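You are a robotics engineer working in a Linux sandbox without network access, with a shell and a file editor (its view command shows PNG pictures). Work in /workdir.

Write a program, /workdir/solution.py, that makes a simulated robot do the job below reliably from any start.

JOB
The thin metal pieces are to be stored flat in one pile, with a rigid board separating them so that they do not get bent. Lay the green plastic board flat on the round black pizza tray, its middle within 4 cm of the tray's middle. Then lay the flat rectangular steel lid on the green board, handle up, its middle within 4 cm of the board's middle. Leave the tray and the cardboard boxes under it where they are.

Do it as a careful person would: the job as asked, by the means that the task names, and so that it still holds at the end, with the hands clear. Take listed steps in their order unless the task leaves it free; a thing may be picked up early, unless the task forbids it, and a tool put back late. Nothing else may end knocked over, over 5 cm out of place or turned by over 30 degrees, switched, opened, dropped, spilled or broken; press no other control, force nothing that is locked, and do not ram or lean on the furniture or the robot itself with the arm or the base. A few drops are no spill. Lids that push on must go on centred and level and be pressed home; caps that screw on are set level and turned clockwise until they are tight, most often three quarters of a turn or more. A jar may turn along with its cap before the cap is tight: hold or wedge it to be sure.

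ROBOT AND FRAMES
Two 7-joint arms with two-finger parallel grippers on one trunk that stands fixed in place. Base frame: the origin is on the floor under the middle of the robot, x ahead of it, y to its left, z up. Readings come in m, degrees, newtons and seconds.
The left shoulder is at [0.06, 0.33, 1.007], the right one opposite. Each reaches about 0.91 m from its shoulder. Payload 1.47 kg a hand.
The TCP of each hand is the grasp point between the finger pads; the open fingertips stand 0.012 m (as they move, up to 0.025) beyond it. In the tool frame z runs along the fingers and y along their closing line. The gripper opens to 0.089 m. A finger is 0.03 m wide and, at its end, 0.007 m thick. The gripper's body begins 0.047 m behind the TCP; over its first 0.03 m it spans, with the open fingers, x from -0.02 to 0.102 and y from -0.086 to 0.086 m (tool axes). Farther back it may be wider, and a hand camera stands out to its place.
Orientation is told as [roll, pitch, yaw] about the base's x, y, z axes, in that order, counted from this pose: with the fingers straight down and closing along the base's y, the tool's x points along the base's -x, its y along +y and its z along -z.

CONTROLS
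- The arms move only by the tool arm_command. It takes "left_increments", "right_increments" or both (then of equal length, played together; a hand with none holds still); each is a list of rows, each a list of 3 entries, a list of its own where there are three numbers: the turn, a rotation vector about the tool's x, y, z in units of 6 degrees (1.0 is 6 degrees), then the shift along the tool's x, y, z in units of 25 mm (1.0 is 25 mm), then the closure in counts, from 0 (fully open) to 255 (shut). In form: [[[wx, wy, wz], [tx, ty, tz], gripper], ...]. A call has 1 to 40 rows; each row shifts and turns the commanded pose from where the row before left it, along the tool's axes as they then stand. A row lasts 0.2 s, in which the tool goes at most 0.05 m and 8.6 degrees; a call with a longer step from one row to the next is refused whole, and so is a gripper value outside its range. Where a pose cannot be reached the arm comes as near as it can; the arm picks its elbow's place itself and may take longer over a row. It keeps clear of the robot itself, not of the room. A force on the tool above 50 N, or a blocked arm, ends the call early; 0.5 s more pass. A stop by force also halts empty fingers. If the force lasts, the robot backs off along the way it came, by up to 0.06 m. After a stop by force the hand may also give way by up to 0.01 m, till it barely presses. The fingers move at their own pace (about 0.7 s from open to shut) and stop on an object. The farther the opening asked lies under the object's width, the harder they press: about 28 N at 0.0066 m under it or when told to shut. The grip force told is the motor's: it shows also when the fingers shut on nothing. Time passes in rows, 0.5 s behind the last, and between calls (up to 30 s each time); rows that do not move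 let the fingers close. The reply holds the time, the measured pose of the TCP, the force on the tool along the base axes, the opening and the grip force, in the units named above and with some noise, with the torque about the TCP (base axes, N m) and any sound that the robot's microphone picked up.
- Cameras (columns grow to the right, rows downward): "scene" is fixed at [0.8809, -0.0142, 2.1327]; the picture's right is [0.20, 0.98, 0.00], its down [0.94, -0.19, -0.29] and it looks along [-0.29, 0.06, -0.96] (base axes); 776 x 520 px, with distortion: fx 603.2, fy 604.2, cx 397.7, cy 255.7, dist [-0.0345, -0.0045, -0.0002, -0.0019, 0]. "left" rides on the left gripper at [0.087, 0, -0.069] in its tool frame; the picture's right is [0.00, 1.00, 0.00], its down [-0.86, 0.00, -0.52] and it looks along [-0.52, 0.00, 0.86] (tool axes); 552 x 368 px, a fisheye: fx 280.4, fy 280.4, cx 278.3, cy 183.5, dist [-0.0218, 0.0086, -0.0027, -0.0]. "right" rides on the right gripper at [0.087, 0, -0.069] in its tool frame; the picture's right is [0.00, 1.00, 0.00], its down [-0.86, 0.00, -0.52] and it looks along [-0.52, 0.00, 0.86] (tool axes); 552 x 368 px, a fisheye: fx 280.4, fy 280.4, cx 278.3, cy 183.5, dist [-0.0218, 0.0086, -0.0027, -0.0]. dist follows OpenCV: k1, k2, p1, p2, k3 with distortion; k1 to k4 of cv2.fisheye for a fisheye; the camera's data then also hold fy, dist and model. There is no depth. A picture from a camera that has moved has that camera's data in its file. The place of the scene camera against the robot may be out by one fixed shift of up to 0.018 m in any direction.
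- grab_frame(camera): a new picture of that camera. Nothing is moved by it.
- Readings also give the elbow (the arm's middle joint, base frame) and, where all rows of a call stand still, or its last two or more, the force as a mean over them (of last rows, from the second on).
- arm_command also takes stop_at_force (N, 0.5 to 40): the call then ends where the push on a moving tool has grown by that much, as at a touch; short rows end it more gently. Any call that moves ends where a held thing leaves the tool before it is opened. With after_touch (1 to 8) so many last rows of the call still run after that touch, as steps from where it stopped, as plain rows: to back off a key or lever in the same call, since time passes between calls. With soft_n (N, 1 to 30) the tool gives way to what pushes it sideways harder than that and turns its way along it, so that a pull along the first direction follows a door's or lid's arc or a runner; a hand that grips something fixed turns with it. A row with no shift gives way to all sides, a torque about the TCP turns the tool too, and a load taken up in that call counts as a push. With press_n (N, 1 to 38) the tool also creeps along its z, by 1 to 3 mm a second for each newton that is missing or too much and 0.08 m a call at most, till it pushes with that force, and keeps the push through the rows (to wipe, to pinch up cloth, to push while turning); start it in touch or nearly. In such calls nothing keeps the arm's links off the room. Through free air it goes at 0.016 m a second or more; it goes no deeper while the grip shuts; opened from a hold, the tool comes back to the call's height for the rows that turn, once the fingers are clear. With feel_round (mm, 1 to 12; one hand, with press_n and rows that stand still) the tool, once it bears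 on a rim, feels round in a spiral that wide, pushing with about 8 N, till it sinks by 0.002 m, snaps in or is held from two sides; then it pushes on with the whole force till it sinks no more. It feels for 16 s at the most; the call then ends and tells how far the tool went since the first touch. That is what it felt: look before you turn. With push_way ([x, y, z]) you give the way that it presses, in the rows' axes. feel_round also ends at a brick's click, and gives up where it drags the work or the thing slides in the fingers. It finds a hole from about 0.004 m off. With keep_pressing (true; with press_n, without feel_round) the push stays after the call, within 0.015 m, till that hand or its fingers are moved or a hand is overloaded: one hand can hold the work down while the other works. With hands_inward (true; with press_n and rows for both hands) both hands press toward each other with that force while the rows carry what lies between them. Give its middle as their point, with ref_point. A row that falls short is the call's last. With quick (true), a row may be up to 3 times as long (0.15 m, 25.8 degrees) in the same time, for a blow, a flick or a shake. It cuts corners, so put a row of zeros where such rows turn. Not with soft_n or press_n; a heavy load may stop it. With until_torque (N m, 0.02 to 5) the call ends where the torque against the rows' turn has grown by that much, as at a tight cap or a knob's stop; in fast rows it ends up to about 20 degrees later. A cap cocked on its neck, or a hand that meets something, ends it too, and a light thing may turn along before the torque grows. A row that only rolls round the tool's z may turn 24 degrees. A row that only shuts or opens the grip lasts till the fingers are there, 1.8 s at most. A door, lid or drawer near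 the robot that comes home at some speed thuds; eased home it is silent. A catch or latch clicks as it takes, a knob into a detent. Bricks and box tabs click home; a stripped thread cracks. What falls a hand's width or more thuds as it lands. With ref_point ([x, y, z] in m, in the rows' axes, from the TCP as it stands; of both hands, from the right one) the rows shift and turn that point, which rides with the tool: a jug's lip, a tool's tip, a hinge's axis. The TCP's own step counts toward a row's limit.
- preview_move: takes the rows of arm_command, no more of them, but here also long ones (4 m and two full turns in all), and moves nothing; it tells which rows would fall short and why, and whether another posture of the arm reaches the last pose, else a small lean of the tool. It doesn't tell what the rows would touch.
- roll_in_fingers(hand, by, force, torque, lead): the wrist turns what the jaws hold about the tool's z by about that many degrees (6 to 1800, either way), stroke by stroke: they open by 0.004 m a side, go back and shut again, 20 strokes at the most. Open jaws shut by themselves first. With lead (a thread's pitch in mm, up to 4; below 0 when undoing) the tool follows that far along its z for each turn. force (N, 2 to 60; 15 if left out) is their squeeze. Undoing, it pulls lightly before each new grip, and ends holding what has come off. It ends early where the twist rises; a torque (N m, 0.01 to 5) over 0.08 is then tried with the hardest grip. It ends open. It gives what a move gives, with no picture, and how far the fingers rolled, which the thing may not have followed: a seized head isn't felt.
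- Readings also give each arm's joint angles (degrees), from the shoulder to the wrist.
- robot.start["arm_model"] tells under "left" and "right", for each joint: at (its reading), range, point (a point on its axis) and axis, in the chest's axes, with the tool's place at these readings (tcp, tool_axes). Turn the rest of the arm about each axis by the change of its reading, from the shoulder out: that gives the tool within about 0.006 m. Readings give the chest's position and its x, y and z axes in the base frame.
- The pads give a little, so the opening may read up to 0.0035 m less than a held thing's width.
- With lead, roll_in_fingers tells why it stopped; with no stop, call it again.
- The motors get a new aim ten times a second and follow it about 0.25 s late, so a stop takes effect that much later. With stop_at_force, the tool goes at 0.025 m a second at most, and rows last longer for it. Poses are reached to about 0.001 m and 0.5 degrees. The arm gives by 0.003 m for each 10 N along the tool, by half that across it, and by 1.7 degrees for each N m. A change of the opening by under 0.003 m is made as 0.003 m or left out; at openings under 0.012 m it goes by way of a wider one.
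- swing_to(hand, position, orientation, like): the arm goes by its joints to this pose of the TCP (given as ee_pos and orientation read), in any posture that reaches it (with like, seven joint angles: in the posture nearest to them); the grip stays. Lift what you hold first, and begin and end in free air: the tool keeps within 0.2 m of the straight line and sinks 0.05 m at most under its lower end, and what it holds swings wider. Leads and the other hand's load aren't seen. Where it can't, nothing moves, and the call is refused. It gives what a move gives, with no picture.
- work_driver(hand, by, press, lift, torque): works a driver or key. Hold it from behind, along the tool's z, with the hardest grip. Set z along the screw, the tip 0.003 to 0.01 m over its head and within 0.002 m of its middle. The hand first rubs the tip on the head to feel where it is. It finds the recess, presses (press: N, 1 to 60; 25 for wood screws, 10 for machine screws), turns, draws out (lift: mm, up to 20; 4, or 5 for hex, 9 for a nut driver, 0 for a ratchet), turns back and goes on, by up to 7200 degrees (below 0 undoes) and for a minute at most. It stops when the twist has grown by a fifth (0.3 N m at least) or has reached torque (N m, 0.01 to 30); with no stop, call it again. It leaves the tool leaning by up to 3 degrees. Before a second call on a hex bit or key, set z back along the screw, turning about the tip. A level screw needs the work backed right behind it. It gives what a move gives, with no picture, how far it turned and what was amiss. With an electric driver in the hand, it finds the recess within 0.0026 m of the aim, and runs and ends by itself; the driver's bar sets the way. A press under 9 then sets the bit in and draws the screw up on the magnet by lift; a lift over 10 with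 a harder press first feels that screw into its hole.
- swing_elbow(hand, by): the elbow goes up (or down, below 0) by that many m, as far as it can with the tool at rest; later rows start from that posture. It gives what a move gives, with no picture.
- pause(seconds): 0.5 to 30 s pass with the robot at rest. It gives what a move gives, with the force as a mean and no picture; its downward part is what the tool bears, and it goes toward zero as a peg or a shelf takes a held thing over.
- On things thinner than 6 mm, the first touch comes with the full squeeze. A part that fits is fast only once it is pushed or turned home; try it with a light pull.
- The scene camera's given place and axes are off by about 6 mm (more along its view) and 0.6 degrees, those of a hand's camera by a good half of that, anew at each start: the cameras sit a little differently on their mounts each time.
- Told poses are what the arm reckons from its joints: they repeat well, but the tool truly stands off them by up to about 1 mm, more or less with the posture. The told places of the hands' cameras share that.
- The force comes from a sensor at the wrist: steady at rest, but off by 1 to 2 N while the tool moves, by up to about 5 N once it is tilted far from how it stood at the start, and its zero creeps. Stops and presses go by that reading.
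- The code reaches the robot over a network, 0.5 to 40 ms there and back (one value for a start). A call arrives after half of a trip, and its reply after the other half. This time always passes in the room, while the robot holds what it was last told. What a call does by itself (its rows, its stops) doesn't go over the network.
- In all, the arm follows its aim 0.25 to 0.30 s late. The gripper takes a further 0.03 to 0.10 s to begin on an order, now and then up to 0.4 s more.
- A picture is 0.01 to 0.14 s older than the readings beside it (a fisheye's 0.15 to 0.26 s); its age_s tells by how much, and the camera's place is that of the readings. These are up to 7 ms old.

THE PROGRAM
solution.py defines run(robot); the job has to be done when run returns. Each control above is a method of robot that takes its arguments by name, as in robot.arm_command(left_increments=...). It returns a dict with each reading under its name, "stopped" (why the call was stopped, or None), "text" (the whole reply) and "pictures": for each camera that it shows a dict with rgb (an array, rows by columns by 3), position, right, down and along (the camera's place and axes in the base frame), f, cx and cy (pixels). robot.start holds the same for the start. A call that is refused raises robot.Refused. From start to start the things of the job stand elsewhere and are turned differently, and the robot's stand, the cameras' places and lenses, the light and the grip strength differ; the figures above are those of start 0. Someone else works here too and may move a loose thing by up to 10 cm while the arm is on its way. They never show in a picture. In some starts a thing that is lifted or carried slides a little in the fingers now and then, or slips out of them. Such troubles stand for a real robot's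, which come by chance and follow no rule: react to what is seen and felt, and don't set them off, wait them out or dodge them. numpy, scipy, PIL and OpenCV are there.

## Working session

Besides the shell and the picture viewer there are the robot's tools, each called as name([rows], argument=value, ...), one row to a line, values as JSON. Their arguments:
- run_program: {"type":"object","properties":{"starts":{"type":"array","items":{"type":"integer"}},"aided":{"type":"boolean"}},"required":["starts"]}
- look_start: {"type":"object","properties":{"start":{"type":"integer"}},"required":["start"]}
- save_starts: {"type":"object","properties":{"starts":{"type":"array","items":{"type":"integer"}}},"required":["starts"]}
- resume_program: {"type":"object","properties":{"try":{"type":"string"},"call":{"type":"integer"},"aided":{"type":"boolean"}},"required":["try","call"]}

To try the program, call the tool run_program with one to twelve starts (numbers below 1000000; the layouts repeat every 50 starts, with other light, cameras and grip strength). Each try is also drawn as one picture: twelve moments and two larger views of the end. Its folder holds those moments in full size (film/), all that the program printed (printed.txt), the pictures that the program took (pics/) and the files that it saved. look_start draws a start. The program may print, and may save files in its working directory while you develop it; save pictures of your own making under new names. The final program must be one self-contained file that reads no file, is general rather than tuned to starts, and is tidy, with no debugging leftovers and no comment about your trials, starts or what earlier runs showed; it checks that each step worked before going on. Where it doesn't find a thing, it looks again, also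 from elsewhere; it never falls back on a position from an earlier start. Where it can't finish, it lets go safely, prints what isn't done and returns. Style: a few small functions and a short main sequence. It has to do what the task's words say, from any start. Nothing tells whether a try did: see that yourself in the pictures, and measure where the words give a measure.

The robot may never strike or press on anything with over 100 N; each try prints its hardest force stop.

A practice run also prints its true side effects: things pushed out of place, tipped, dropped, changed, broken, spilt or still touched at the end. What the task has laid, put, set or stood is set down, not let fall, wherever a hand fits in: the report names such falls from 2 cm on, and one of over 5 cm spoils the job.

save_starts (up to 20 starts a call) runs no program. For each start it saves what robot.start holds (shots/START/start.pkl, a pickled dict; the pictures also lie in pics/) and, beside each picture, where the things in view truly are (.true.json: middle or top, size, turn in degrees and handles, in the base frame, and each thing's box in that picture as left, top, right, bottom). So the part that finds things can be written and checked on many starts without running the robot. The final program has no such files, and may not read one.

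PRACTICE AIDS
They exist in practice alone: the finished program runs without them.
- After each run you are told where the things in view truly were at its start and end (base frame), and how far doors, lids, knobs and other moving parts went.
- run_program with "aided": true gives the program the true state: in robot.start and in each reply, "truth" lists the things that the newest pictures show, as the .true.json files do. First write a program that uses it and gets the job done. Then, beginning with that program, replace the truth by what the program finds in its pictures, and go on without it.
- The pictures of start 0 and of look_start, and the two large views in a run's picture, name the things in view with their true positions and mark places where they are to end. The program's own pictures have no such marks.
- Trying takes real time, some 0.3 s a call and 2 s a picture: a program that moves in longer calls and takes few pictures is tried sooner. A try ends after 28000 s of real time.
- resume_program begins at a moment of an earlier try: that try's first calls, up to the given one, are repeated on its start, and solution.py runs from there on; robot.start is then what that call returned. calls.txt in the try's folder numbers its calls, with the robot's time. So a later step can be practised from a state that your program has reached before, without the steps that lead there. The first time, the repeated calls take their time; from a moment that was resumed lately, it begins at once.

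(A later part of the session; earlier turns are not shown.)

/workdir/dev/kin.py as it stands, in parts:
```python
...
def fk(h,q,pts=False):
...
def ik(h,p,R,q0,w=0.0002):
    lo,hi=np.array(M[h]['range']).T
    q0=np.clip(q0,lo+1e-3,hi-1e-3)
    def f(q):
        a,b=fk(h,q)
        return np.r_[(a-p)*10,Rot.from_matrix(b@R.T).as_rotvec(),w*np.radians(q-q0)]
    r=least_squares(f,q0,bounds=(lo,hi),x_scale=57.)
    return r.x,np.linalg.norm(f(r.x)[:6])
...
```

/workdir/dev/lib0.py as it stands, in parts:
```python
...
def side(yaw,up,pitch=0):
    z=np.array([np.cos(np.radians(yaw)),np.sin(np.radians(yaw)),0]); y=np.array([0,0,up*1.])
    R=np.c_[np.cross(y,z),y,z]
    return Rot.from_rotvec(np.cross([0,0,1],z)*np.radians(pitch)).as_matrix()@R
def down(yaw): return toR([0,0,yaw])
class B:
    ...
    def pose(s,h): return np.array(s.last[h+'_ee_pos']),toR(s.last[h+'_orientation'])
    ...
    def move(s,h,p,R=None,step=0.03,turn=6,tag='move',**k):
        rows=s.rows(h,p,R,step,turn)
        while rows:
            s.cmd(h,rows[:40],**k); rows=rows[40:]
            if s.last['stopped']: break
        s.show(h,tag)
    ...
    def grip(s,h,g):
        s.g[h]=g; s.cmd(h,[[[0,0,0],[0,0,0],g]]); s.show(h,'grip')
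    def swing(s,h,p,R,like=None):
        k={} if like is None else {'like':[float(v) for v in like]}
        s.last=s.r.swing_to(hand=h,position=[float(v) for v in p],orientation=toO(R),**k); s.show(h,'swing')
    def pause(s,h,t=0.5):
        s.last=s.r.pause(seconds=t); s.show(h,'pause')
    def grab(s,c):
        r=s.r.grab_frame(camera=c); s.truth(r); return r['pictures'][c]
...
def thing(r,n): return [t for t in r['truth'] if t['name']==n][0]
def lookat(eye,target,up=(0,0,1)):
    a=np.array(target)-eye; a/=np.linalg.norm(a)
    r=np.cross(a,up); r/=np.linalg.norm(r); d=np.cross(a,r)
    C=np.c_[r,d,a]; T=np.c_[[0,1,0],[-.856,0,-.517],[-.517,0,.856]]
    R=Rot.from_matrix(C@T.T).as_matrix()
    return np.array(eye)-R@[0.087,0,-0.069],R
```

View /workdir/runs/003_start0/film.png

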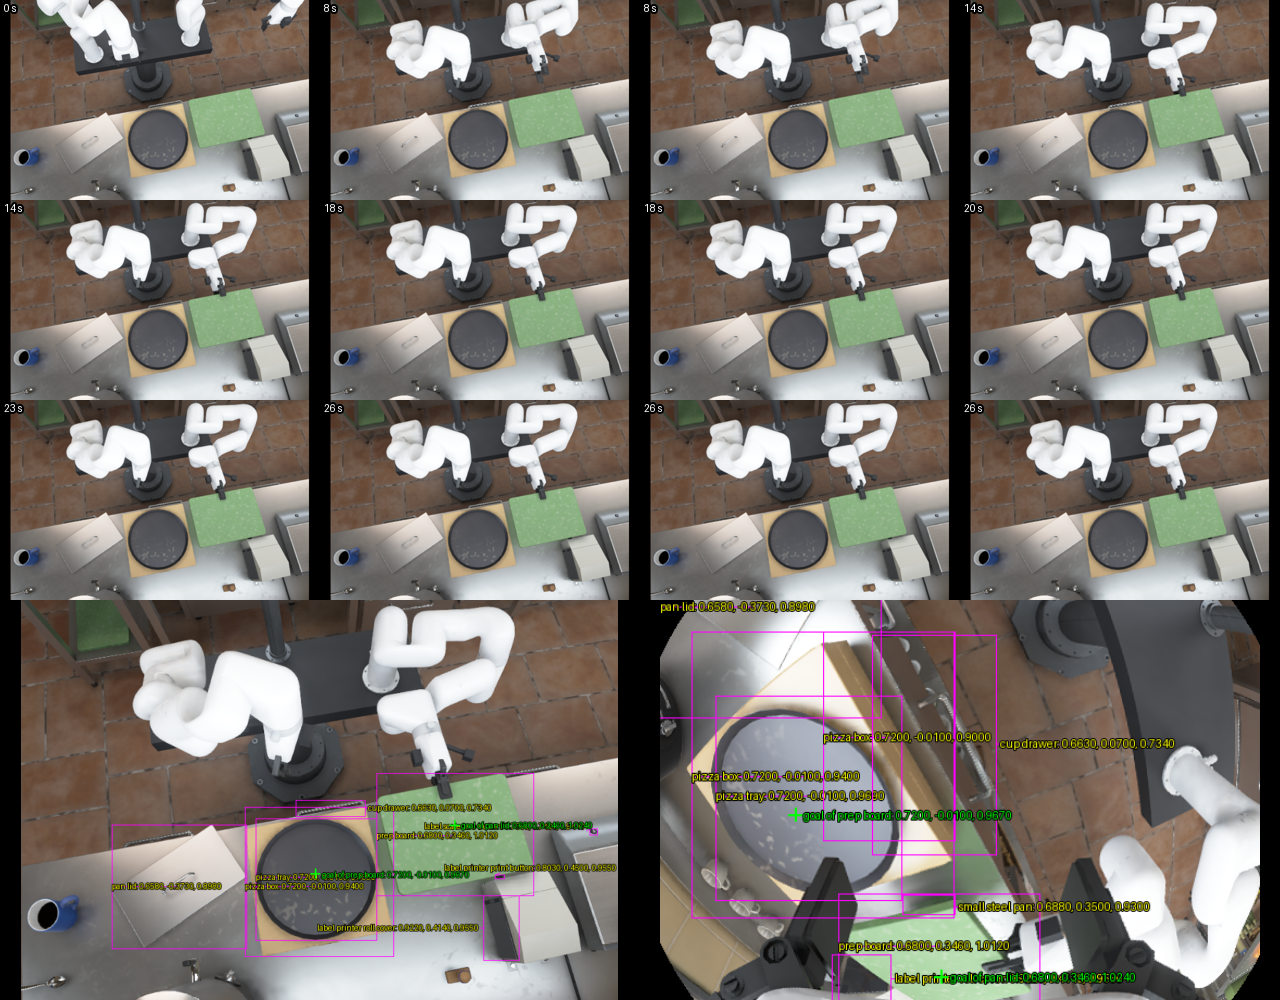

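```bash
cd /workdir/dev; cat > k2.py <<'E'
from kin import *
np.set_printoptions(precision=3,suppress=True,linewidth=150)
for yaw in(-20,-30,-40):
  for q0 in ([-60,60,60,160,0,-60,-130],[-60,40,60,160,-170,50,40]):
    q=np.array(q0,float)
    t=np.tan(np.radians(-yaw))*.11
    R=side(yaw,-1); z=R[:,2]
    pick=np.array([.47,.347+t,.989]); place=np.array([.435,-.01+t,.989])
    print(yaw)
    for p in [pick-.06*z,pick,pick*.7+place*.3,pick*.4+place*.6,place,place-.05*z]:
        q,e=ik('left',p,R,q,0.002); P=fk('left',q,True)[2]
        print('  ',p,q.round(0),round(e,3),P[3],P[4])
E
python3 k2.py
cat > e2.py <<'E'
def run(robot):
    b=B(robot)
    c=np.array(thing(robot.start,'prep board')['centre']); t=np.array(thing(robot.start,'pizza tray')['centre'])
    yaw=-30; R=side(yaw,-1); z=R[:,2]
    g=c-z*0.11/np.cos(np.radians(yaw))
    b.swing('left',g-0.075*z+[0,0,0.1],R,[-70,50,50,155,-10,-60,-130])
    b.move('left',g-0.075*z,R)
    place=g+(t-c)*[1,1,0]+[-0.075,0,0]
    rows=[];fr=b.pose('left')
    for p in [g,g+[0,0,.015],g*.7+place*.3,g*.4+place*.6,place,place-0.06*z]:
        rows+=b.rows('left',p,R,n=1,frm=fr); fr=(p,R)
    print(robot.preview_move(left_increments=rows))
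    b.move('left',g,R,stop_at_force=8)
    b.grip('left',255)
    b.move('left',g+[0,0,0.018],R,step=0.004); b.pause('left'); b.grab('scene')
    b.move('left',g*.5+place*.5+[0,0,0.018],R,step=0.015); b.grab('scene')
    b.move('left',place+[0,0,0.018],R,step=0.015); b.grab('scene')
    b.move('left',place+[0,0,-0.008],R,step=0.002,stop_at_force=6); b.pause('left'); b.grab('scene'); b.grab('right')
    b.move('left',place+[0,0,-0.002],R,step=0.002); b.pause('left')
    b.grip('left',170); b.grab('scene'); b.grab('left')
    b.move('left',place-0.07*z,R,step=0.01); b.grab('scene')
    b.move('left',place-0.07*z+[0,0.1,0.15],R); b.grab('scene')
    b.move('right',[t[0]-0.24,t[1],1.1],down(0))
    b.move('right',[t[0]-0.24,t[1],0.997],down(0)); b.grab('right')
    b.move('right',[t[0]-0.18,t[1],0.997],down(0),step=0.005); b.grab('scene')
    b.move('right',[t[0]-0.145,t[1],0.997],down(0),step=0.005); b.grab('scene')
    b.move('right',[t[0]-0.17,t[1],1.1],down(0)); b.grab('scene')
E
cat lib0.py e2.py > ../solution.py
```

```text
-20
   [0.414 0.408 0.989] [ -92.   26.   36.  166.  -77.  -77. -100.] 0.0 [0.084 0.497 1.252] [0.177 0.479 0.914]
   [0.47  0.387 0.989] [ -84.   30.   43.  162.  -62.  -74. -103.] 0.0 [0.115 0.504 1.242] [0.232 0.455 0.915]
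   [0.459 0.28  0.989] [ -64.   32.   53.  173.  -32.  -87. -118.] 0.0 [0.176 0.474 1.24 ] [0.215 0.331 0.922]
   [0.449 0.173 0.989] [ -53.   86.   83.  170.   -5.  -95. -175.] 0.032 [0.277 0.533 1.02 ] [0.192 0.195 0.983]
   [0.435 0.03  0.989] [ -28.   87.   86.  156.   -1.  -95. -175.] 0.24 [0.344 0.419 1.019] [0.193 0.104 0.987]
   [0.388 0.047 0.989] [ -33.   87.   85.  166.   -2.  -95. -175.] 0.333 [0.334 0.445 1.02 ] [0.155 0.145 0.989]
-20
   [0.414 0.408 0.989] [-112.  -86.   97.  181. -175.  133.  175.] 0.026 [0.217 0.078 1.021] [0.156 0.422 0.989]
   [0.47  0.387 0.989] [-101.  -86.   96.  174. -175.  115.  175.] 0.03 [0.168 0.053 1.021] [0.212 0.399 0.988]
   [0.459 0.28  0.989] [ -57.  -85.   94.  179. -175.   75.  175.] 0.004 [-0.056  0.056  1.027] [0.202 0.293 0.994]
   [0.449 0.173 0.989] [ -34.  -85.   92.  169. -174.   44.  173.] 0.0 [-0.153  0.123  1.03 ] [0.191 0.186 0.999]
   [0.435 0.03  0.989] [ -32.  -87.   91.  147. -171.   18.  170.] 0.0 [-0.162  0.132  1.019] [0.177 0.044 1.002]
   [0.388 0.047 0.989] [ -19.  -88.   91.  153. -170.   13.  170.] 0.0 [-0.199  0.183  1.014] [0.13  0.061 1.002]
-30
   [0.418 0.441 0.989] [-86.  29.  26. 149. -94. -78. -85.] 0.0 [0.097 0.51  1.241] [0.208 0.57  0.913]
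   [0.47  0.411 0.989] [-80.  31.  32. 148. -83. -74. -88.] 0.0 [0.121 0.511 1.236] [0.258 0.537 0.913]
   [0.459 0.303 0.989] [ -70.   27.   40.  165.  -61.  -78. -104.] 0.0 [0.15  0.479 1.249] [0.236 0.411 0.915]
   [0.449 0.196 0.989] [ -48.   31.   53.  171.  -27.  -88. -117.] 0.0 [0.211 0.436 1.241] [0.218 0.29  0.921]
   [0.435 0.054 0.989] [  12.   26.   33.  160.   12.  -95. -103.] 0.0 [0.221 0.268 1.25 ] [0.212 0.162 0.915]
   [0.392 0.079 0.989] [ 83.  25. -37. 170.  18. -95. -73.] 0.0 [0.112 0.174 1.256] [0.189 0.221 0.916]
-30
   [0.418 0.441 0.989] [-140.  -88.   97.  168. -175.  158.  175.] 0.057 [0.318 0.181 1.009] [0.166 0.497 0.982]
   [0.47  0.411 0.989] [-125.  -88.   97.  166. -175.  141.  175.] 0.054 [0.272 0.121 1.012] [0.218 0.467 0.982]
   [0.459 0.303 0.989] [ -85.  -86.   96.  178. -175.  112.  175.] 0.023 [0.084 0.034 1.024] [0.208 0.361 0.989]
   [0.449 0.196 0.989] [ -45.  -86.   94.  176. -175.   72.  175.] 0.004 [-0.109  0.086  1.026] [0.197 0.254 0.994]
   [0.435 0.054 0.989] [ -30.  -86.   92.  158. -174.   39.  172.] 0.0 [-0.165  0.137  1.028] [0.184 0.112 0.999]
   [0.392 0.079 0.989] [ -17.  -86.   92.  166. -173.   33.  172.] 0.0 [-0.205  0.195  1.026] [0.14  0.137 0.999]
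-40
   [0.424 0.478 0.989] [ -76.   35.   17.  130. -104.  -84.  -72.] 0.0 [0.124 0.529 1.219] [0.25  0.655 0.917]
   [0.47  0.439 0.989] [-72.  35.  22. 132. -97. -79. -74.] 0.0 [0.144 0.521 1.219] [0.295 0.614 0.916]
   [0.459 0.332 0.989] [-67.  28.  28. 152. -82. -77. -89.] 0.0 [0.152 0.486 1.243] [0.271 0.492 0.913]
   [0.449 0.225 0.989] [ -55.   27.   39.  166.  -58.  -80. -104.] 0.0 [0.182 0.449 1.251] [0.248 0.369 0.915]
   [0.435 0.082 0.989] [ -25.   33.   53.  165.  -15.  -89. -117.] 0.0 [0.248 0.372 1.234] [0.224 0.215 0.921]
   [0.397 0.114 0.989] [ -29.   31.   52.  173.  -19.  -94. -117.] 0.0 [0.235 0.38  1.242] [0.186 0.247 0.921]
-40
   [0.424 0.478 0.989] [-158.  -90.   96.  153. -175.  171.  175.] 0.085 [0.351 0.268 1.   ] [0.186 0.577 0.978]
   [0.47  0.439 0.989] [-144.  -90.   96.  154. -175.  158.  175.] 0.078 [0.329 0.202 1.003] [0.232 0.538 0.978]
   [0.459 0.332 0.989] [-113.  -88.   97.  170. -175.  143.  175.] 0.049 [0.224 0.082 1.013] [0.221 0.432 0.983]
   [0.449 0.225 0.989] [ -71.  -86.   96.  178. -175.  108.  175.] 0.022 [0.015 0.036 1.024] [0.211 0.325 0.99 ]
   [0.435 0.082 0.989] [ -36.  -86.   93.  168. -175.   64.  175.] 0.006 [-0.146  0.116  1.023] [0.197 0.183 0.994]
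   [0.397 0.114 0.989] [ -23.  -86.   93.  178. -175.   61.  175.] 0.0 [-0.187  0.165  1.026] [0.159 0.215 0.996]
```

run_program(starts=[10], aided=true)

```text
start 10: the program ran to its end; ended at 40 s after 35 calls; force stops 1, the hardest at 52 N; side effects: board green is still touched; board green doesn't lie flat; picture: runs/004_start10/film.png
truly, at the start (base frame, m): prep board middle [0.581, 0.347, 0.989], turned 91.0 degrees; pizza tray middle [0.62, -0.01, 0.969], turned 90.0 degrees; pan lid middle [0.558, -0.303, 0.898], turned -90.0 degrees; pizza box middle [0.62, -0.01, 0.94], turned 90.0 degrees; pizza box middle [0.62, -0.01, 0.9], turned 90.0 degrees; water urn tap lever middle [0.765, -0.32, 1.053], turned to 0.0 degrees (shut 0.0, open 60.0)
truly, at the end (base frame, m): prep board middle [0.5, 0.145, 1.073], turned 91.0 degrees; pizza tray middle [0.636, -0.011, 0.969], turned 87.0 degrees; pan lid middle [0.558, -0.303, 0.898], turned -90.0 degrees; pizza box middle [0.622, -0.009, 0.94], turned 90.0 degrees; pizza box middle [0.621, -0.01, 0.9], turned 90.0 degrees; small steel pan middle [0.588, 0.35, 0.93], turned 90.0 degrees; cup drawer middle [0.563, 0.07, 0.734], slid to 0.0 (shut 0.0, open 0.32); water urn tap lever middle [0.765, -0.32, 1.053], turned to 0.0 degrees (shut 0.0, open 60.0)
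truly, parts that move: water urn tap lever turns from 0 (shut) to 60 (open) degrees: 0 at the start, 0 to 0 on the way, 0 at the end; label printer print button slides from 0 (shut) to 4 (open) mm: -0 at the start, -0 to -0 on the way, -0 at the end; label scale tare button slides from 0 (shut) to 2 (open) mm: -0 at the start, -0 to -0 on the way, -0 at the end; label printer roll cover turns from 0 (shut) to 100 (open) degrees: 0 at the start, 0 to 0 on the way, 0 at the end; ramekin drawer slides from 0 (shut) to 320 (open) mm: 0 at the start, 0 to 0 on the way, 0 at the end; cup drawer slides from 0 (shut) to 320 (open) mm: 0 at the start, 0 to 0 on the way, 0 at the end; water urn heat dial turns from 180 (shut) to 0 (open) degrees: 180 at the start, 180 to 180 on the way, 180 at the end
   T prep board [0.546, 0.049, 0.992] 91.0 5 [0.968, 1.016]
     T pizza tray [0.62, -0.01, 0.969] 90.0 0 [0.96, 0.977]
     T pan lid [0.558, -0.303, 0.898] -90.0 0 [0.879, 0.916]
move t 29.6 left [0.3739 0.1869 1.1393] z [ 0.868 -0.497  0.002] y [ 0.001 -0.002 -1.   ] F [-0.3, 1.2, -8.8] M [0.34, 0.57, -0.04] gap 0.0367 19.6 q [61.0, -94.2, -53.0, 172.6, -126.2, 26.5, -19.4] stop None
     T prep board [0.473, 0.121, 1.068] 83.0 34 [0.962, 1.174]
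     T pizza tray [0.62, -0.01, 0.969] 90.0 0 [0.96, 0.978]
     T pan lid [0.558, -0.303, 0.898] -90.0 0 [0.879, 0.916]
move t 31.1 right [ 0.3805 -0.0093  1.1037] z [ 0.004  0.009 -1.   ] y [0.003 1.    0.009] F [2.0, -0.3, 6.3] M [0.28, 0.1, -0.05] gap 0.0893 0.0 q [23.4, -5.4, 20.2, 100.1, 2.0, 84.4, -136.5] stop None
move t 32.4 right [ 0.3797 -0.0059  1.0185] z [ 0.032  0.065 -0.997] y [-0.02   0.998  0.064] F [-8.8, -5.1, 34.8] M [1.79, -0.22, 0.42] gap 0.086 0.1 q [23.7, -7.8, 19.8, 117.4, 4.5, 66.1, -139.3] stop None
     T prep board [0.465, 0.087, 1.096] 67.0 44 [0.964, 1.228]
     T pizza tray [0.62, -0.01, 0.968] 90.0 0 [0.959, 0.977]
     T pan lid [0.558, -0.303, 0.898] -90.0 0 [0.879, 0.916]
move t 34.4 right [ 0.4059 -0.0073  1.0157] z [ 0.045  0.077 -0.996] y [-0.051  0.996  0.075] F [1.5, -5.7, 8.7] M [0.37, 0.04, -0.03] gap 0.086 0.1 q [22.3, -5.1, 19.3, 115.4, 3.6, 64.5, -142.6] stop stopped in row 8 (right hand): the force on the tool passed its limit at 52 N (the readings are from after the stop); the commanded pose is now the measured one
     T prep board [0.486, 0.112, 1.094] 76.0 40 [0.976, 1.212]
     T pizza tray [0.635, -0.011, 0.968] 87.0 0 [0.959, 0.977]
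     T pan lid [0.558, -0.303, 0.898] -90.0 0 [0.879, 0.916]
move t 37.9 right [ 0.4743 -0.008   1.0098] z [ 0.009  0.024 -1.   ] y [-0.007  1.     0.024] F [-6.6, -8.0, 27.4] M [1.47, 0.15, 0.4] gap 0.0857 0.1 q [20.6, 8.7, 18.3, 100.1, -2.0, 70.4, -141.1] stop None
     T prep board [0.51, 0.152, 1.081] 95.0 37 [0.962, 1.201]
     T pizza tray [0.635, -0.011, 0.968] 87.0 0 [0.959, 0.977]
     T pan lid [0.558, -0.303, 0.898] -90.0 0 [0.879, 0.916]
move t 39.8 right [ 0.4509 -0.0083  1.0825] z [-0.015 -0.047 -0.999] y [ 0.019  0.999 -0.047] F [1.3, -2.7, 2.8] M [0.12, 0.06, 0.0] gap 0.0886 0.1 q [22.7, 8.2, 19.4, 88.1, -4.2, 86.6, -136.7] stop None
     T prep board [0.5, 0.145, 1.073] 91.0 31 [0.961, 1.185]
     T pizza tray [0.636, -0.011, 0.969] 87.0 0 [0.96, 0.977]
     T pan lid [0.558, -0.303, 0.898] -90.0 0 [0.879, 0.916]
```

```bash
cd /workdir/runs/004_start10; grep -v -e 'pizza tray' -e 'pan lid' printed.txt | head -24 | sed 's/ y \[[^]]*\]//' | cut -c1-700
```

```text
swing t 4.3 left [0.406  0.4479 1.0886] z [ 0.868 -0.497 -0.   ] F [-0.2, 0.9, -0.3] M [-0.04, -0.04, -0.11] gap 0.0889 0.0 q [41.4, -70.0, -86.0, 138.5, -144.1, -33.1, -23.2] stop None
move t 5.6 left [0.4059 0.4471 0.9888] z [ 0.863 -0.505  0.002] F [-0.1, 1.2, 0.0] M [-0.01, 0.01, -0.14] gap 0.0889 0.1 q [45.3, -80.5, -102.7, 139.3, -154.9, -30.3, -31.9] stop None
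move t 9.2 left [0.4715 0.411  0.9891] z [ 0.867 -0.498 -0.002] F [-0.2, 1.0, 0.0] M [-0.01, 0.02, -0.11] gap 0.0889 0.0 q [57.2, -86.8, -101.3, 138.2, -152.5, -17.3, -34.9] stop None
grip t 10.5 left [0.4707 0.4107 0.9893] z [ 0.867 -0.498 -0.002] F [-0.9, 0.9, -0.3] M [-0.01, -0.15, -0.13] gap 0.018 25.7 q [57.0, -86.7, -101.3, 138.3, -152.5, -17.3, -35.0] stop None
move t 13.2 left [0.4721 0.4107 1.0074] z [ 0.868 -0.497 -0.005] F [-0.3, 1.3, -9.0] M [0.53, 0.94, -0.13] gap 0.018 26.5 q [56.8, -84.4, -98.4, 138.8, -150.2, -17.1, -33.8] stop None
pause t 14.2 left [0.4721 0.4106 1.0072] z [ 0.868 -0.497 -0.005] F [-0.2, 1.3, -9.4] M [0.5, 0.92, -0.15] gap 0.018 25.9 q [56.8, -84.4, -98.4, 138.8, -150.2, -17.1, -33.8] stop None
     T prep board [0.582, 0.347, 1.005] 91.0 1 [0.991, 1.018]
move t 17.4 left [0.451  0.2326 1.0066] z [ 0.863 -0.505  0.003] F [-0.3, 1.2, -9.1] M [0.54, 0.96, -0.14] gap 0.0184 26.1 q [63.7, -102.2, -100.0, 162.3, -166.1, 17.8, -28.3] stop None
     T prep board [0.56, 0.167, 1.004] 90.0 1 [0.991, 1.017]
move t 19.5 left [0.4427 0.1289 1.0094] z [ 0.855 -0.518 -0.017] F [-0.2, 1.0, -9.1] M [0.55, 0.92, -0.12] gap 0.0184 26.2 q [83.5, -115.0, -103.7, 166.8, -173.3, 43.7, -32.8] stop None
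     T prep board [0.551, 0.062, 1.003] 89.0 3 [0.986, 1.021]
move t 21.8 left [0.4421 0.121  1.0086] z [ 0.856 -0.516 -0.031] F [-0.1, 1.1, -9.3] M [0.54, 0.91, -0.12] gap 0.0184 25.6 q [85.9, -115.0, -102.8, 166.9, -173.3, 46.4, -32.4] stop None
pause t 22.8 left [0.4423 0.1211 1.0084] z [ 0.856 -0.516 -0.031] F [-0.2, 1.1, -8.8] M [0.57, 0.96, -0.14] gap 0.0184 25.6 q [85.9, -115.0, -102.8, 166.9, -173.3, 46.5, -32.4] stop None
     T prep board [0.551, 0.054, 1.001] 89.0 4 [0.98, 1.021]
     T prep board [0.551, 0.054, 1.001] 89.0 4 [0.98, 1.021]
move t 24.2 left [0.4421 0.1171 1.0082] z [ 0.855 -0.518 -0.035] F [-0.2, 1.3, -9.2] M [0.54, 0.92, -0.16] gap 0.0184 25.8 q [87.2, -115.1, -102.4, 166.8, -173.3, 47.4, -32.2] stop None
pause t 25.2 left [0.442  0.117  1.0083] z [ 0.855 -0.518 -0.035] F [-0.2, 1.3, -9.4] M [0.53, 0.9, -0.17] gap 0.0184 25.8 q [87.2, -115.1, -102.4, 166.8, -173.3, 47.4, -32.2] stop None
grip t 26.1 left [0.4418 0.1161 1.0088] z [ 0.859 -0.512 -0.026] F [-1.7, 1.4, -3.9] M [0.04, 0.01, -0.13] gap 0.0299 1.8 q [87.4, -115.5, -103.1, 166.9, -175.0, 47.9, -31.8] stop None
     T prep board [0.55, 0.05, 0.993] 89.0 5 [0.966, 1.019]
     T prep board [0.55, 0.05, 0.993] 89.0 5 [0.966, 1.019]
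move t 27.1 left [0.4345 0.1143 1.0073] z [ 0.855 -0.518 -0.03 ] F [1.3, 1.4, -4.0] M [-0.03, 0.02, -0.11] gap 0.0299 1.6 q [86.7, -114.9, -103.7, 168.0, -175.2, 47.9, -31.4] stop None
     T prep board [0.546, 0.049, 0.992] 91.0 5 [0.968, 1.016]
move t 29.6 left [0.3739 0.1869 1.1393] z [ 0.868 -0.497  0.002] F [-0.3, 1.2, -8.8] M [0.34, 0.57, -0.04] gap 0.0367 19.6 q [61.0, -94.2, -53.0, 172.6, -126.2, 26.5, -19.4] stop None
     T prep board [0.473, 0.121, 1.068] 83.0 34 [0.962, 1.174]
```

View /workdir/runs/004_start10/film.png

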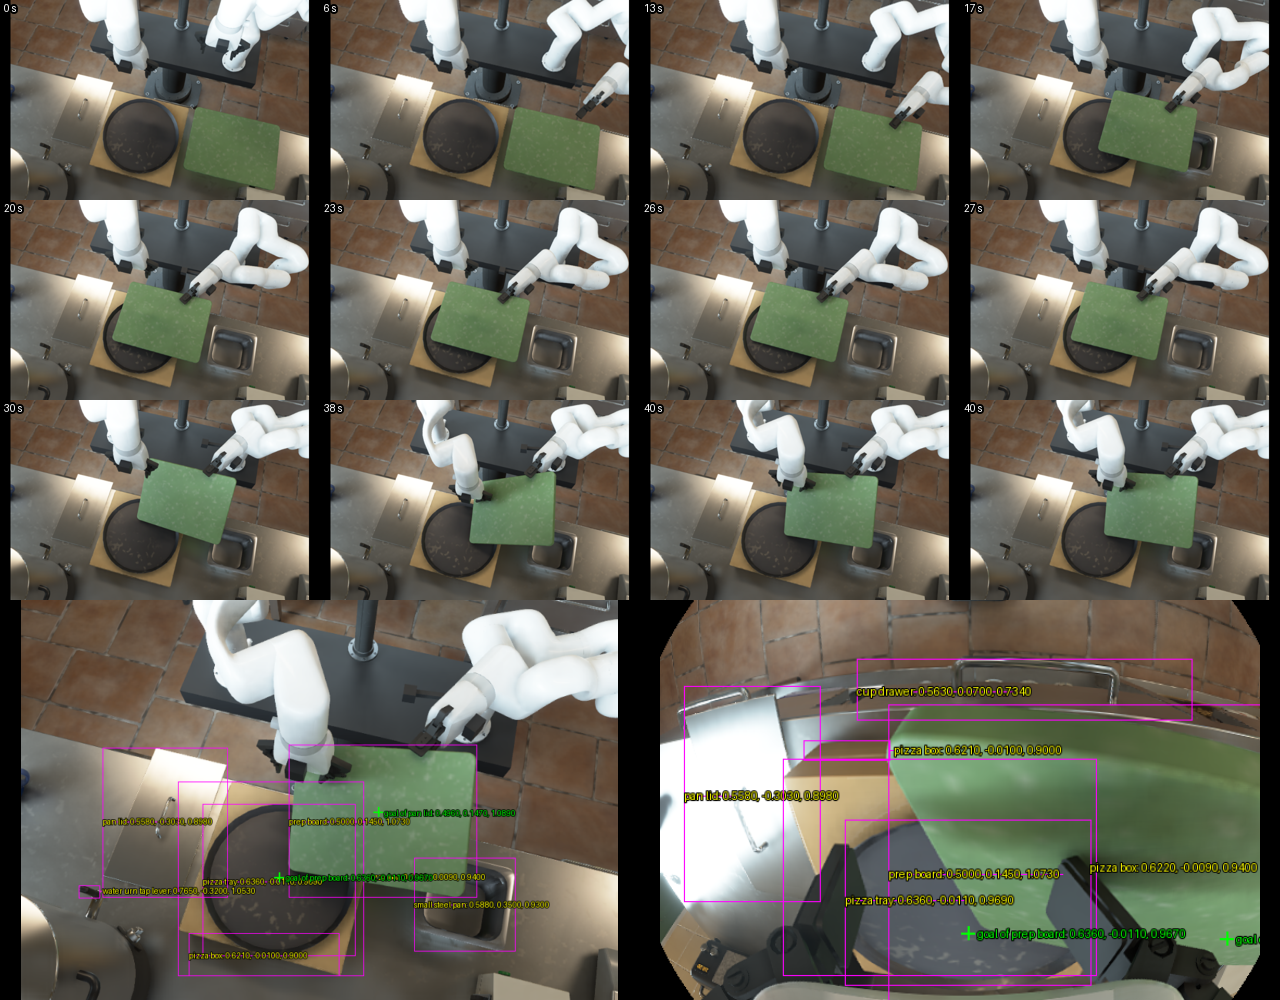

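```bash
cd /workdir/dev; cat > k3.py <<'E'
from kin import *
np.set_printoptions(precision=3,suppress=True,linewidth=150)
for tx in(.62,.72):
  for ty in(-.01,-.11):
    c=np.array([tx-.04,ty+.357,.989])
    yaw=np.degrees(np.arcsin((c[1]-.19)/.357))
    R=side(yaw,1); z=R[:,2]
    q=np.array([63,33,11,101,-107,81,45.])
    pick=c-z*.11/np.cos(np.radians(yaw)); place=pick+[-.035,-.357,0]
    print(tx,ty,yaw)
    for p in [pick-.06*z,pick,pick*.7+place*.3,pick*.4+place*.6,place,place-.05*z]:
        q,e=ik('right',p,R,q,0.002); P=fk('right',q,True)[2]
        print('  ',p,q.round(0),round(e,3),P[3],P[4])
E
python3 k3.py
cat > e3.py <<'E'
def tilted(n,a,cam):
    n=np.array([n[0],n[1],0.]); a=np.radians(a)
    z=-n*np.sin(a)-np.array([0,0,np.cos(a)]); x=cam*np.cross([0,0,1],n)
    return np.c_[x,np.cross(z,x),z]
def run(robot):
    b=B(robot); h='right'
    c=np.array(thing(robot.start,'prep board')['centre']); t=np.array(thing(robot.start,'pizza tray')['centre'])
    p,R=lookat(np.array([c[0]-0.08,c[1]-0.02,1.40]),np.array([c[0]-0.1,c[1]-0.12,1.0]),up=(1,0,0))
    b.swing('left',p,R); b.grab('left')
    yaw=np.degrees(np.arcsin((c[1]-.19)/.357)); R=side(yaw,1); z=R[:,2]
    g=c-z*0.11/np.cos(np.radians(yaw))
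    b.swing(h,g-0.06*z+[0,0,0.06],R,[63,20,11,110,-107,70,45])
    b.move(h,g-0.06*z,R); b.grab('right'); b.grab('left')
    place=g+(t-c)*[1,1,0]+[-0.075,0,0]
    rows=[];fr=b.pose(h)
    for p in [g,g+[0,0,.015],g*.7+place*.3,g*.4+place*.6,place,place-0.055*z]:
        rows+=b.rows(h,p,R,n=1,frm=fr); fr=(p,R)
    pv=robot.preview_move(right_increments=rows); print({k:v for k,v in pv.items()})
    b.move(h,g,R,stop_at_force=8)
    b.grip(h,255)
    b.move(h,g+[0,0,0.018],R,step=0.004); b.pause(h); b.grab('scene')
    b.move(h,g*.5+place*.5+[0,0,0.018],R,step=0.015); b.grab('scene')
    b.move(h,place+[0,0,0.018],R,step=0.015); b.grab('scene')
    b.move(h,place+[0,0,-0.008],R,step=0.002,stop_at_force=6); b.pause(h); b.grab('scene'); b.grab('left')
    b.move(h,place+[0,0,-0.002],R,step=0.002); b.pause(h)
    b.grip(h,170); b.grab('scene'); b.grab('right')
    b.move(h,place-0.06*z,R,step=0.01); b.grab('scene')
E
cat lib0.py e3.py > ../solution.py
```

```text
0.62 -0.01 26.08958421362652
   [0.416 0.267 0.989] [  61.   28.   12.  109. -128.   64.   53.] 0.0 [ 0.139 -0.166  1.243] [0.215 0.117 1.05 ]
   [0.47  0.293 0.989] [  58.   35.   10.   97. -131.   58.   51.] 0.0 [ 0.163 -0.147  1.218] [0.269 0.142 1.048]
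   [0.459 0.186 0.989] [  55.   19.    8.  122. -136.   60.   62.] 0.0 [ 0.135 -0.208  1.268] [0.254 0.045 1.056]
   [0.449 0.079 0.989] [  52.    3.    5.  142. -144.   61.   70.] 0.0 [ 0.099 -0.272  1.296] [ 0.239 -0.053  1.06 ]
   [ 0.435 -0.064  0.989] [  45.  -18.   -3.  164. -161.   57.   78.] 0.0 [ 0.031 -0.362  1.302] [ 0.22  -0.186  1.063]
   [ 0.39  -0.086  0.989] [  46.  -31.   -1.  173. -156.   55.   75.] 0.0 [-0.012 -0.406  1.286] [ 0.177 -0.212  1.062]
0.62 -0.11 9.187386321126771
   [0.411 0.22  0.989] [  65.   28.   13.  109. -111.   79.   48.] 0.0 [ 0.127 -0.158  1.241] [0.175 0.13  1.045]
   [0.47  0.229 0.989] [  61.   33.   10.  102. -115.   73.   46.] 0.0 [ 0.149 -0.149  1.226] [0.235 0.138 1.044]
   [0.459 0.122 0.989] [  58.   16.    9.  126. -118.   72.   56.] 0.0 [ 0.123 -0.213  1.273] [0.223 0.04  1.052]
   [0.449 0.015 0.989] [  55.    1.    6.  146. -123.   70.   63.] 0.0 [ 0.088 -0.281  1.299] [ 0.211 -0.059  1.056]
   [ 0.435 -0.128  0.989] [  47.  -23.   -2.  169. -139.   63.   67.] 0.0 [ 0.016 -0.381  1.297] [ 0.196 -0.196  1.059]
   [ 0.386 -0.136  0.989] [  51.  -35.    2.  177. -129.   63.   62.] 0.0 [-0.019 -0.426  1.278] [ 0.148 -0.21   1.056]
0.72 -0.01 26.08958421362652
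   [0.516 0.267 0.989] [  54.   34.    8.   97. -136.   54.   55.] 0.0 [ 0.176 -0.157  1.219] [0.314 0.119 1.051]
   [0.57  0.293 0.989] [  52.   44.    8.   82. -136.   48.   51.] 0.0 [ 0.204 -0.137  1.182] [0.369 0.142 1.048]
   [0.559 0.186 0.989] [  48.   27.    6.  108. -145.   52.   64.] 0.0 [ 0.178 -0.194  1.244] [0.353 0.048 1.057]
   [0.549 0.079 0.989] [  43.   13.    3.  128. -156.   54.   74.] 0.0 [ 0.145 -0.247  1.28 ] [ 0.336 -0.048  1.062]
   [ 0.535 -0.064  0.989] [  36.   -3.   -5.  148. -174.   55.   86.] 0.0 [ 0.094 -0.311  1.302] [ 0.315 -0.177  1.065]
   [ 0.49  -0.086  0.989] [  36.  -12.   -4.  158. -173.   56.   85.] 0.0 [ 0.055 -0.339  1.305] [ 0.271 -0.2    1.065]
0.72 -0.11 9.187386321126771
   [0.511 0.22  0.989] [  58.   34.    9.  100. -118.   69.   47.] 0.0 [ 0.162 -0.152  1.222] [0.275 0.129 1.045]
   [0.57  0.229 0.989] [  54.   40.    7.   90. -120.   63.   45.] 0.0 [ 0.187 -0.141  1.199] [0.335 0.137 1.043]
   [0.559 0.122 0.989] [  51.   24.    4.  114. -127.   63.   56.] 0.0 [ 0.162 -0.198  1.253] [0.323 0.041 1.052]
   [0.549 0.015 0.989] [  47.   10.    0.  133. -135.   62.   65.] 0.0 [ 0.131 -0.253  1.286] [ 0.31  -0.056  1.058]
   [ 0.535 -0.128  0.989] [  39.   -6.   -8.  153. -154.   59.   75.] 0.0 [ 0.079 -0.323  1.304] [ 0.295 -0.187  1.062]
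   [ 0.486 -0.136  0.989] [  41.  -15.   -5.  162. -149.   61.   72.] 0.0 [ 0.043 -0.351  1.303] [ 0.246 -0.198  1.061]
```

run_program(starts=[10], aided=true)

```text
start 10: the program ran to its end; ended at 31 s after 27 calls; force stops 0; side effects: none; picture: runs/005_start10/film.png
truly, at the start (base frame, m): prep board middle [0.581, 0.347, 0.989], turned 91.0 degrees; pizza tray middle [0.62, -0.01, 0.969], turned 90.0 degrees; pan lid middle [0.558, -0.303, 0.898], turned -90.0 degrees; pizza box middle [0.62, -0.01, 0.94], turned 90.0 degrees; pizza box middle [0.62, -0.01, 0.9], turned 90.0 degrees; water urn tap lever middle [0.765, -0.32, 1.053], turned to 0.0 degrees (shut 0.0, open 60.0)
truly, at the end (base frame, m): prep board middle [0.545, -0.01, 0.986], turned 91.0 degrees; pizza tray middle [0.62, -0.01, 0.969], turned 90.0 degrees; pan lid middle [0.558, -0.303, 0.898], turned -90.0 degrees; pizza box middle [0.62, -0.01, 0.94], turned 90.0 degrees; pizza box middle [0.62, -0.01, 0.9], turned 90.0 degrees; cup drawer middle [0.563, 0.07, 0.734], slid to 0.0 (shut 0.0, open 0.32); small steel pan middle [0.588, 0.35, 0.93], turned 90.0 degrees; label printer print button middle [0.703, 0.45, 0.955], slid to -0.0 (shut 0.0, open 0.004)
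truly, parts that move: water urn tap lever turns from 0 (shut) to 60 (open) degrees: 0 at the start, 0 to 0 on the way, 0 at the end; label printer print button slides from 0 (shut) to 4 (open) mm: -0 at the start, -0 to -0 on the way, -0 at the end; cup drawer slides from 0 (shut) to 320 (open) mm: 0 at the start, 0 to 0 on the way, 0 at the end; label printer roll cover turns from 0 (shut) to 100 (open) degrees: 0 at the start, 0 to 0 on the way, 0 at the end; water urn heat dial turns from 180 (shut) to 0 (open) degrees: 180 at the start, 180 to 180 on the way, 180 at the end
 board [0.545, -0.011, 1.003] 90.0 1 [0.991, 1.015]
     T pizza tray [0.62, -0.01, 0.969] 90.0 0 [0.96, 0.978]
     T pan lid [0.558, -0.303, 0.898] -90.0 0 [0.879, 0.916]
move t 25.3 right [ 0.4345 -0.0639  0.9857] z [0.898 0.44  0.016] y [-0.014 -0.007  1.   ] F [-1.1, -1.5, -2.5] M [-0.29, 0.75, 0.1] gap 0.018 25.8 q [57.8, -18.0, -16.2, 164.7, -161.6, 61.1, 75.4] stop stopped in row 12 (right hand): the force on the tool changed by as much as was asked; the commanded pose now lies on the row's line, as far along as the tool got
pause t 26.3 right [ 0.4346 -0.0642  0.9856] z [0.897 0.441 0.016] y [-0.014 -0.007  1.   ] F [-0.7, 1.0, -1.8] M [-0.31, 0.75, 0.13] gap 0.018 25.8 q [57.6, -18.0, -16.3, 164.8, -161.9, 61.1, 75.5] stop None
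     T prep board [0.545, -0.01, 0.986] 91.0 0 [0.977, 0.996]
     T pizza tray [0.62, -0.01, 0.969] 90.0 0 [0.96, 0.978]
     T pan lid [0.558, -0.303, 0.898] -90.0 0 [0.879, 0.916]
     T prep board [0.545, -0.01, 0.986] 91.0 0 [0.977, 0.996]
     T pizza tray [0.62, -0.01, 0.969] 90.0 0 [0.96, 0.978]
     T pan lid [0.558, -0.303, 0.898] -90.0 0 [0.879, 0.916]
move t 27.1 right [ 0.4345 -0.0645  0.9861] z [0.896 0.443 0.012] y [-0.011 -0.005  1.   ] F [-0.2, -0.5, -5.2] M [-0.09, 0.34, 0.15] gap 0.018 25.9 q [57.5, -18.3, -16.4, 164.7, -162.1, 60.5, 75.4] stop None
pause t 28.1 right [ 0.4345 -0.0644  0.9864] z [0.896 0.443 0.01 ] y [-0.009 -0.005  1.   ] F [-0.3, -1.0, -5.8] M [-0.1, 0.41, 0.11] gap 0.018 26.0 q [57.5, -18.5, -16.3, 164.7, -161.9, 60.2, 75.3] stop None
grip t 29.0 right [ 0.4351 -0.0639  0.9879] z [ 0.896  0.443 -0.005] y [ 0.006 -0.001  1.   ] F [-0.5, -0.6, 0.3] M [-0.02, 0.04, 0.05] gap 0.0295 0.1 q [57.4, -19.2, -16.4, 164.1, -161.6, 58.2, 74.8] stop None
     T prep board [0.545, -0.01, 0.986] 91.0 0 [0.977, 0.995]
     T pizza tray [0.62, -0.01, 0.969] 90.0 0 [0.96, 0.977]
     T pan lid [0.558, -0.303, 0.898] -90.0 0 [0.879, 0.916]
     T prep board [0.545, -0.01, 0.986] 91.0 0 [0.977, 0.995]
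     T pizza tray [0.62, -0.01, 0.969] 90.0 0 [0.96, 0.977]
     T pan lid [0.558, -0.303, 0.898] -90.0 0 [0.879, 0.916]
move t 31.0 right [ 0.3804 -0.0906  0.9881] z [ 0.899  0.438 -0.007] y [0.006 0.005 1.   ] F [-0.3, -0.8, 0.4] M [-0.02, 0.05, 0.08] gap 0.0295 0.1 q [56.3, -34.9, -12.4, 175.4, -155.6, 55.9, 68.2] stop None
     T prep board [0.545, -0.01, 0.986] 91.0 0 [0.977, 0.995]
     T pizza tray [0.62, -0.01, 0.969] 90.0 0 [0.96, 0.977]
     T pan lid [0.558, -0.303, 0.898] -90.0 0 [0.879, 0.916]
```

```bash
cd /workdir/runs/005_start10; grep -v -e 'pizza tray' -e 'pan lid' printed.txt | head -16 | sed 's/ y \[[^]]*\]//' | cut -c1-600; grep -o "'text': .*" printed.txt | head -c 900; ls pics | grep png | tr '\n' ' '; cat > /workdir/dev/mont.py <<'E'
import sys
from PIL import Image
out,cols,sc=sys.argv[1],int(sys.argv[2]),float(sys.argv[3]); ims=[Image.open(f).convert('RGB') for f in sys.argv[4:]]
w,h=int(552*sc),int(368*sc)
M=Image.new('RGB',(w*cols,h*((len(ims)+cols-1)//cols)))
for i,im in enumerate(ims): M.paste(im.resize((w,h),Image.LANCZOS),(w*(i%cols),h*(i//cols)))
M.save(out)
E
python3 /workdir/dev/mont.py /workdir/pics/a.png 3 1 $(ls pics/*_left.png pics/*_right.png | grep -v 000_) $(ls pics/*scene.png | tail -1)
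```

```text
swing t 3.4 left [0.4572 0.3021 1.3012] z [ 0.473 -0.214 -0.855] F [-0.1, 0.3, 0.1] M [-0.05, -0.01, -0.03] gap 0.0889 0.0 q [-9.9, -26.7, 3.2, 97.5, 17.2, 81.9, -1.4] stop None
     T prep board [0.581, 0.347, 0.989] 91.0 0 [0.98, 0.998]
swing t 7.9 right [0.4168 0.2672 1.0488] z [ 0.899  0.438 -0.002] F [-0.4, -0.7, 0.3] M [-0.02, 0.04, 0.07] gap 0.0889 0.0 q [72.1, 21.4, -1.8, 107.4, -122.2, 55.8, 49.3] stop None
move t 8.8 right [0.4181 0.2666 0.9895] z [0.899 0.438 0.002] F [-0.2, -0.7, 0.9] M [-0.05, 0.11, 0.08] gap 0.0889 0.1 q [72.1, 27.4, -1.3, 108.3, -125.4, 60.1, 55.9] stop None
     T prep board [0.581, 0.347, 0.989] 91.0 0 [0.98, 0.998]
     T prep board [0.581, 0.347, 0.989] 91.0 0 [0.98, 0.998]
move t 11.8 right [0.4701 0.293  0.9886] z [ 0.896  0.443 -0.002] F [-0.3, -0.7, 0.3] M [-0.02, 0.03, 0.08] gap 0.0889 0.1 q [68.0, 34.6, -2.3, 96.7, -127.6, 54.1, 54.2] stop None
grip t 13.1 right [0.4704 0.2929 0.9887] z [ 0.896  0.443 -0.002] F [-0.3, -0.6, 0.6] M [0.03, 0.08, 0.07] gap 0.018 25.6 q [68.0, 34.6, -2.3, 96.7, -127.7, 54.0, 54.3] stop None
move t 14.9 right [0.4705 0.2931 1.005 ] z [ 0.897  0.441 -0.009] F [-0.9, -1.0, -8.6] M [-0.43, 0.92, 0.22] gap 0.018 26.3 q [67.6, 32.8, -2.0, 96.5, -126.4, 52.6, 52.0] stop None
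pause t 15.9 right [0.471  0.293  1.0052] z [ 0.898  0.44  -0.007] F [-0.4, -0.8, -8.3] M [-0.5, 1.03, 0.06] gap 0.018 25.6 q [67.7, 32.9, -2.0, 96.5, -126.4, 52.8, 52.2] stop None
     T prep board [0.581, 0.347, 1.003] 91.0 1 [0.99, 1.016]
move t 19.0 right [0.4527 0.1143 1.0064] z [0.898 0.44  0.005] F [-0.4, -0.6, -8.6] M [-0.49, 1.02, 0.07] gap 0.018 26.2 q [64.3, 6.2, -5.2, 134.9, -140.2, 58.2, 66.6] stop None
     T prep board [0.563, 0.168, 1.006] 91.0 1 [0.994, 1.017]
move t 22.1 right [ 0.4343 -0.0636  1.0048] z [ 0.9    0.435 -0.003] F [-0.5, -0.5, -8.3] M [-0.51, 1.05, 0.07] gap 0.018 25.6 q [57.4, -22.8, -16.3, 163.6, -159.8, 55.0, 72.0] stop None
     T prep board [0.545, -0.011, 1.003] 90.0 1 [0.991, 1.015]
move t 25.3 right [ 0.4345 -0.0639  0.9857] z [0.898 0.44  0.016] F [-1.1, -1.5, -2.5] M [-0.29, 0.75, 0.1] gap 0.018 25.8 q [57.8, -18.0, -16.2, 164.7, -161.6, 61.1, 75.4] stop stopped in row 12 (right hand): the force on the tool changed by as much as was asked; the commanded pose now lies on the row's line, as far along as the tool got
'text': 'every row is in reach', 'every row is in reach': '', 'truth': [{'name': 'prep board', 'centre': [0.581, 0.347, 0.989], 'size': [0.34, 0.25, 0.018], 'yaw': 91.0, 'tilt': 0, 'foot_top_z': [0.98, 0.998]}, {'name': 'pizza tray', 'centre': [0.62, -0.01, 0.969], 'size': [0.3, 0.285, 0.018], 'yaw': 90.0, 'tilt': 0, 'foot_top_z': [0.96, 0.978]}, {'name': 'pan lid', 'centre': [0.558, -0.303, 0.898], 'size': [0.177, 0.316, 0.037], 'yaw': -90.0, 'tilt': 0, 'foot_top_z': [0.879, 0.916], 'handles': [[0.558, -0.303, 0.911]]}, {'name': 'small steel pan', 'centre': [0.588, 0.35, 0.93], 'size': [0.176, 0.162, 0.1], 'yaw': 90.0, 'tilt': 0, 'foot_top_z': [0.88, 0.98]}, {'name': 'label printer print button', 'centre': [0.703, 0.45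, 0.955], 'handles': [[0.7, 0.45, 0.955]], 'moves': 'slides', 'axis': [1.0, 0.0, 0.0], 'now': -0.0, 'shut_open': [0.0, 0.004]}, {'name': 'pizza box', 'centre': [0.62, -0.0000_left.png 000_right.png 000_scene.png 002_left.png 006_right.png 007_left.png 014_scene.png 016_scene.png 018_scene.png 021_scene.png 022_left.png 026_scene.png 027_right.png 029_scene.png 
```

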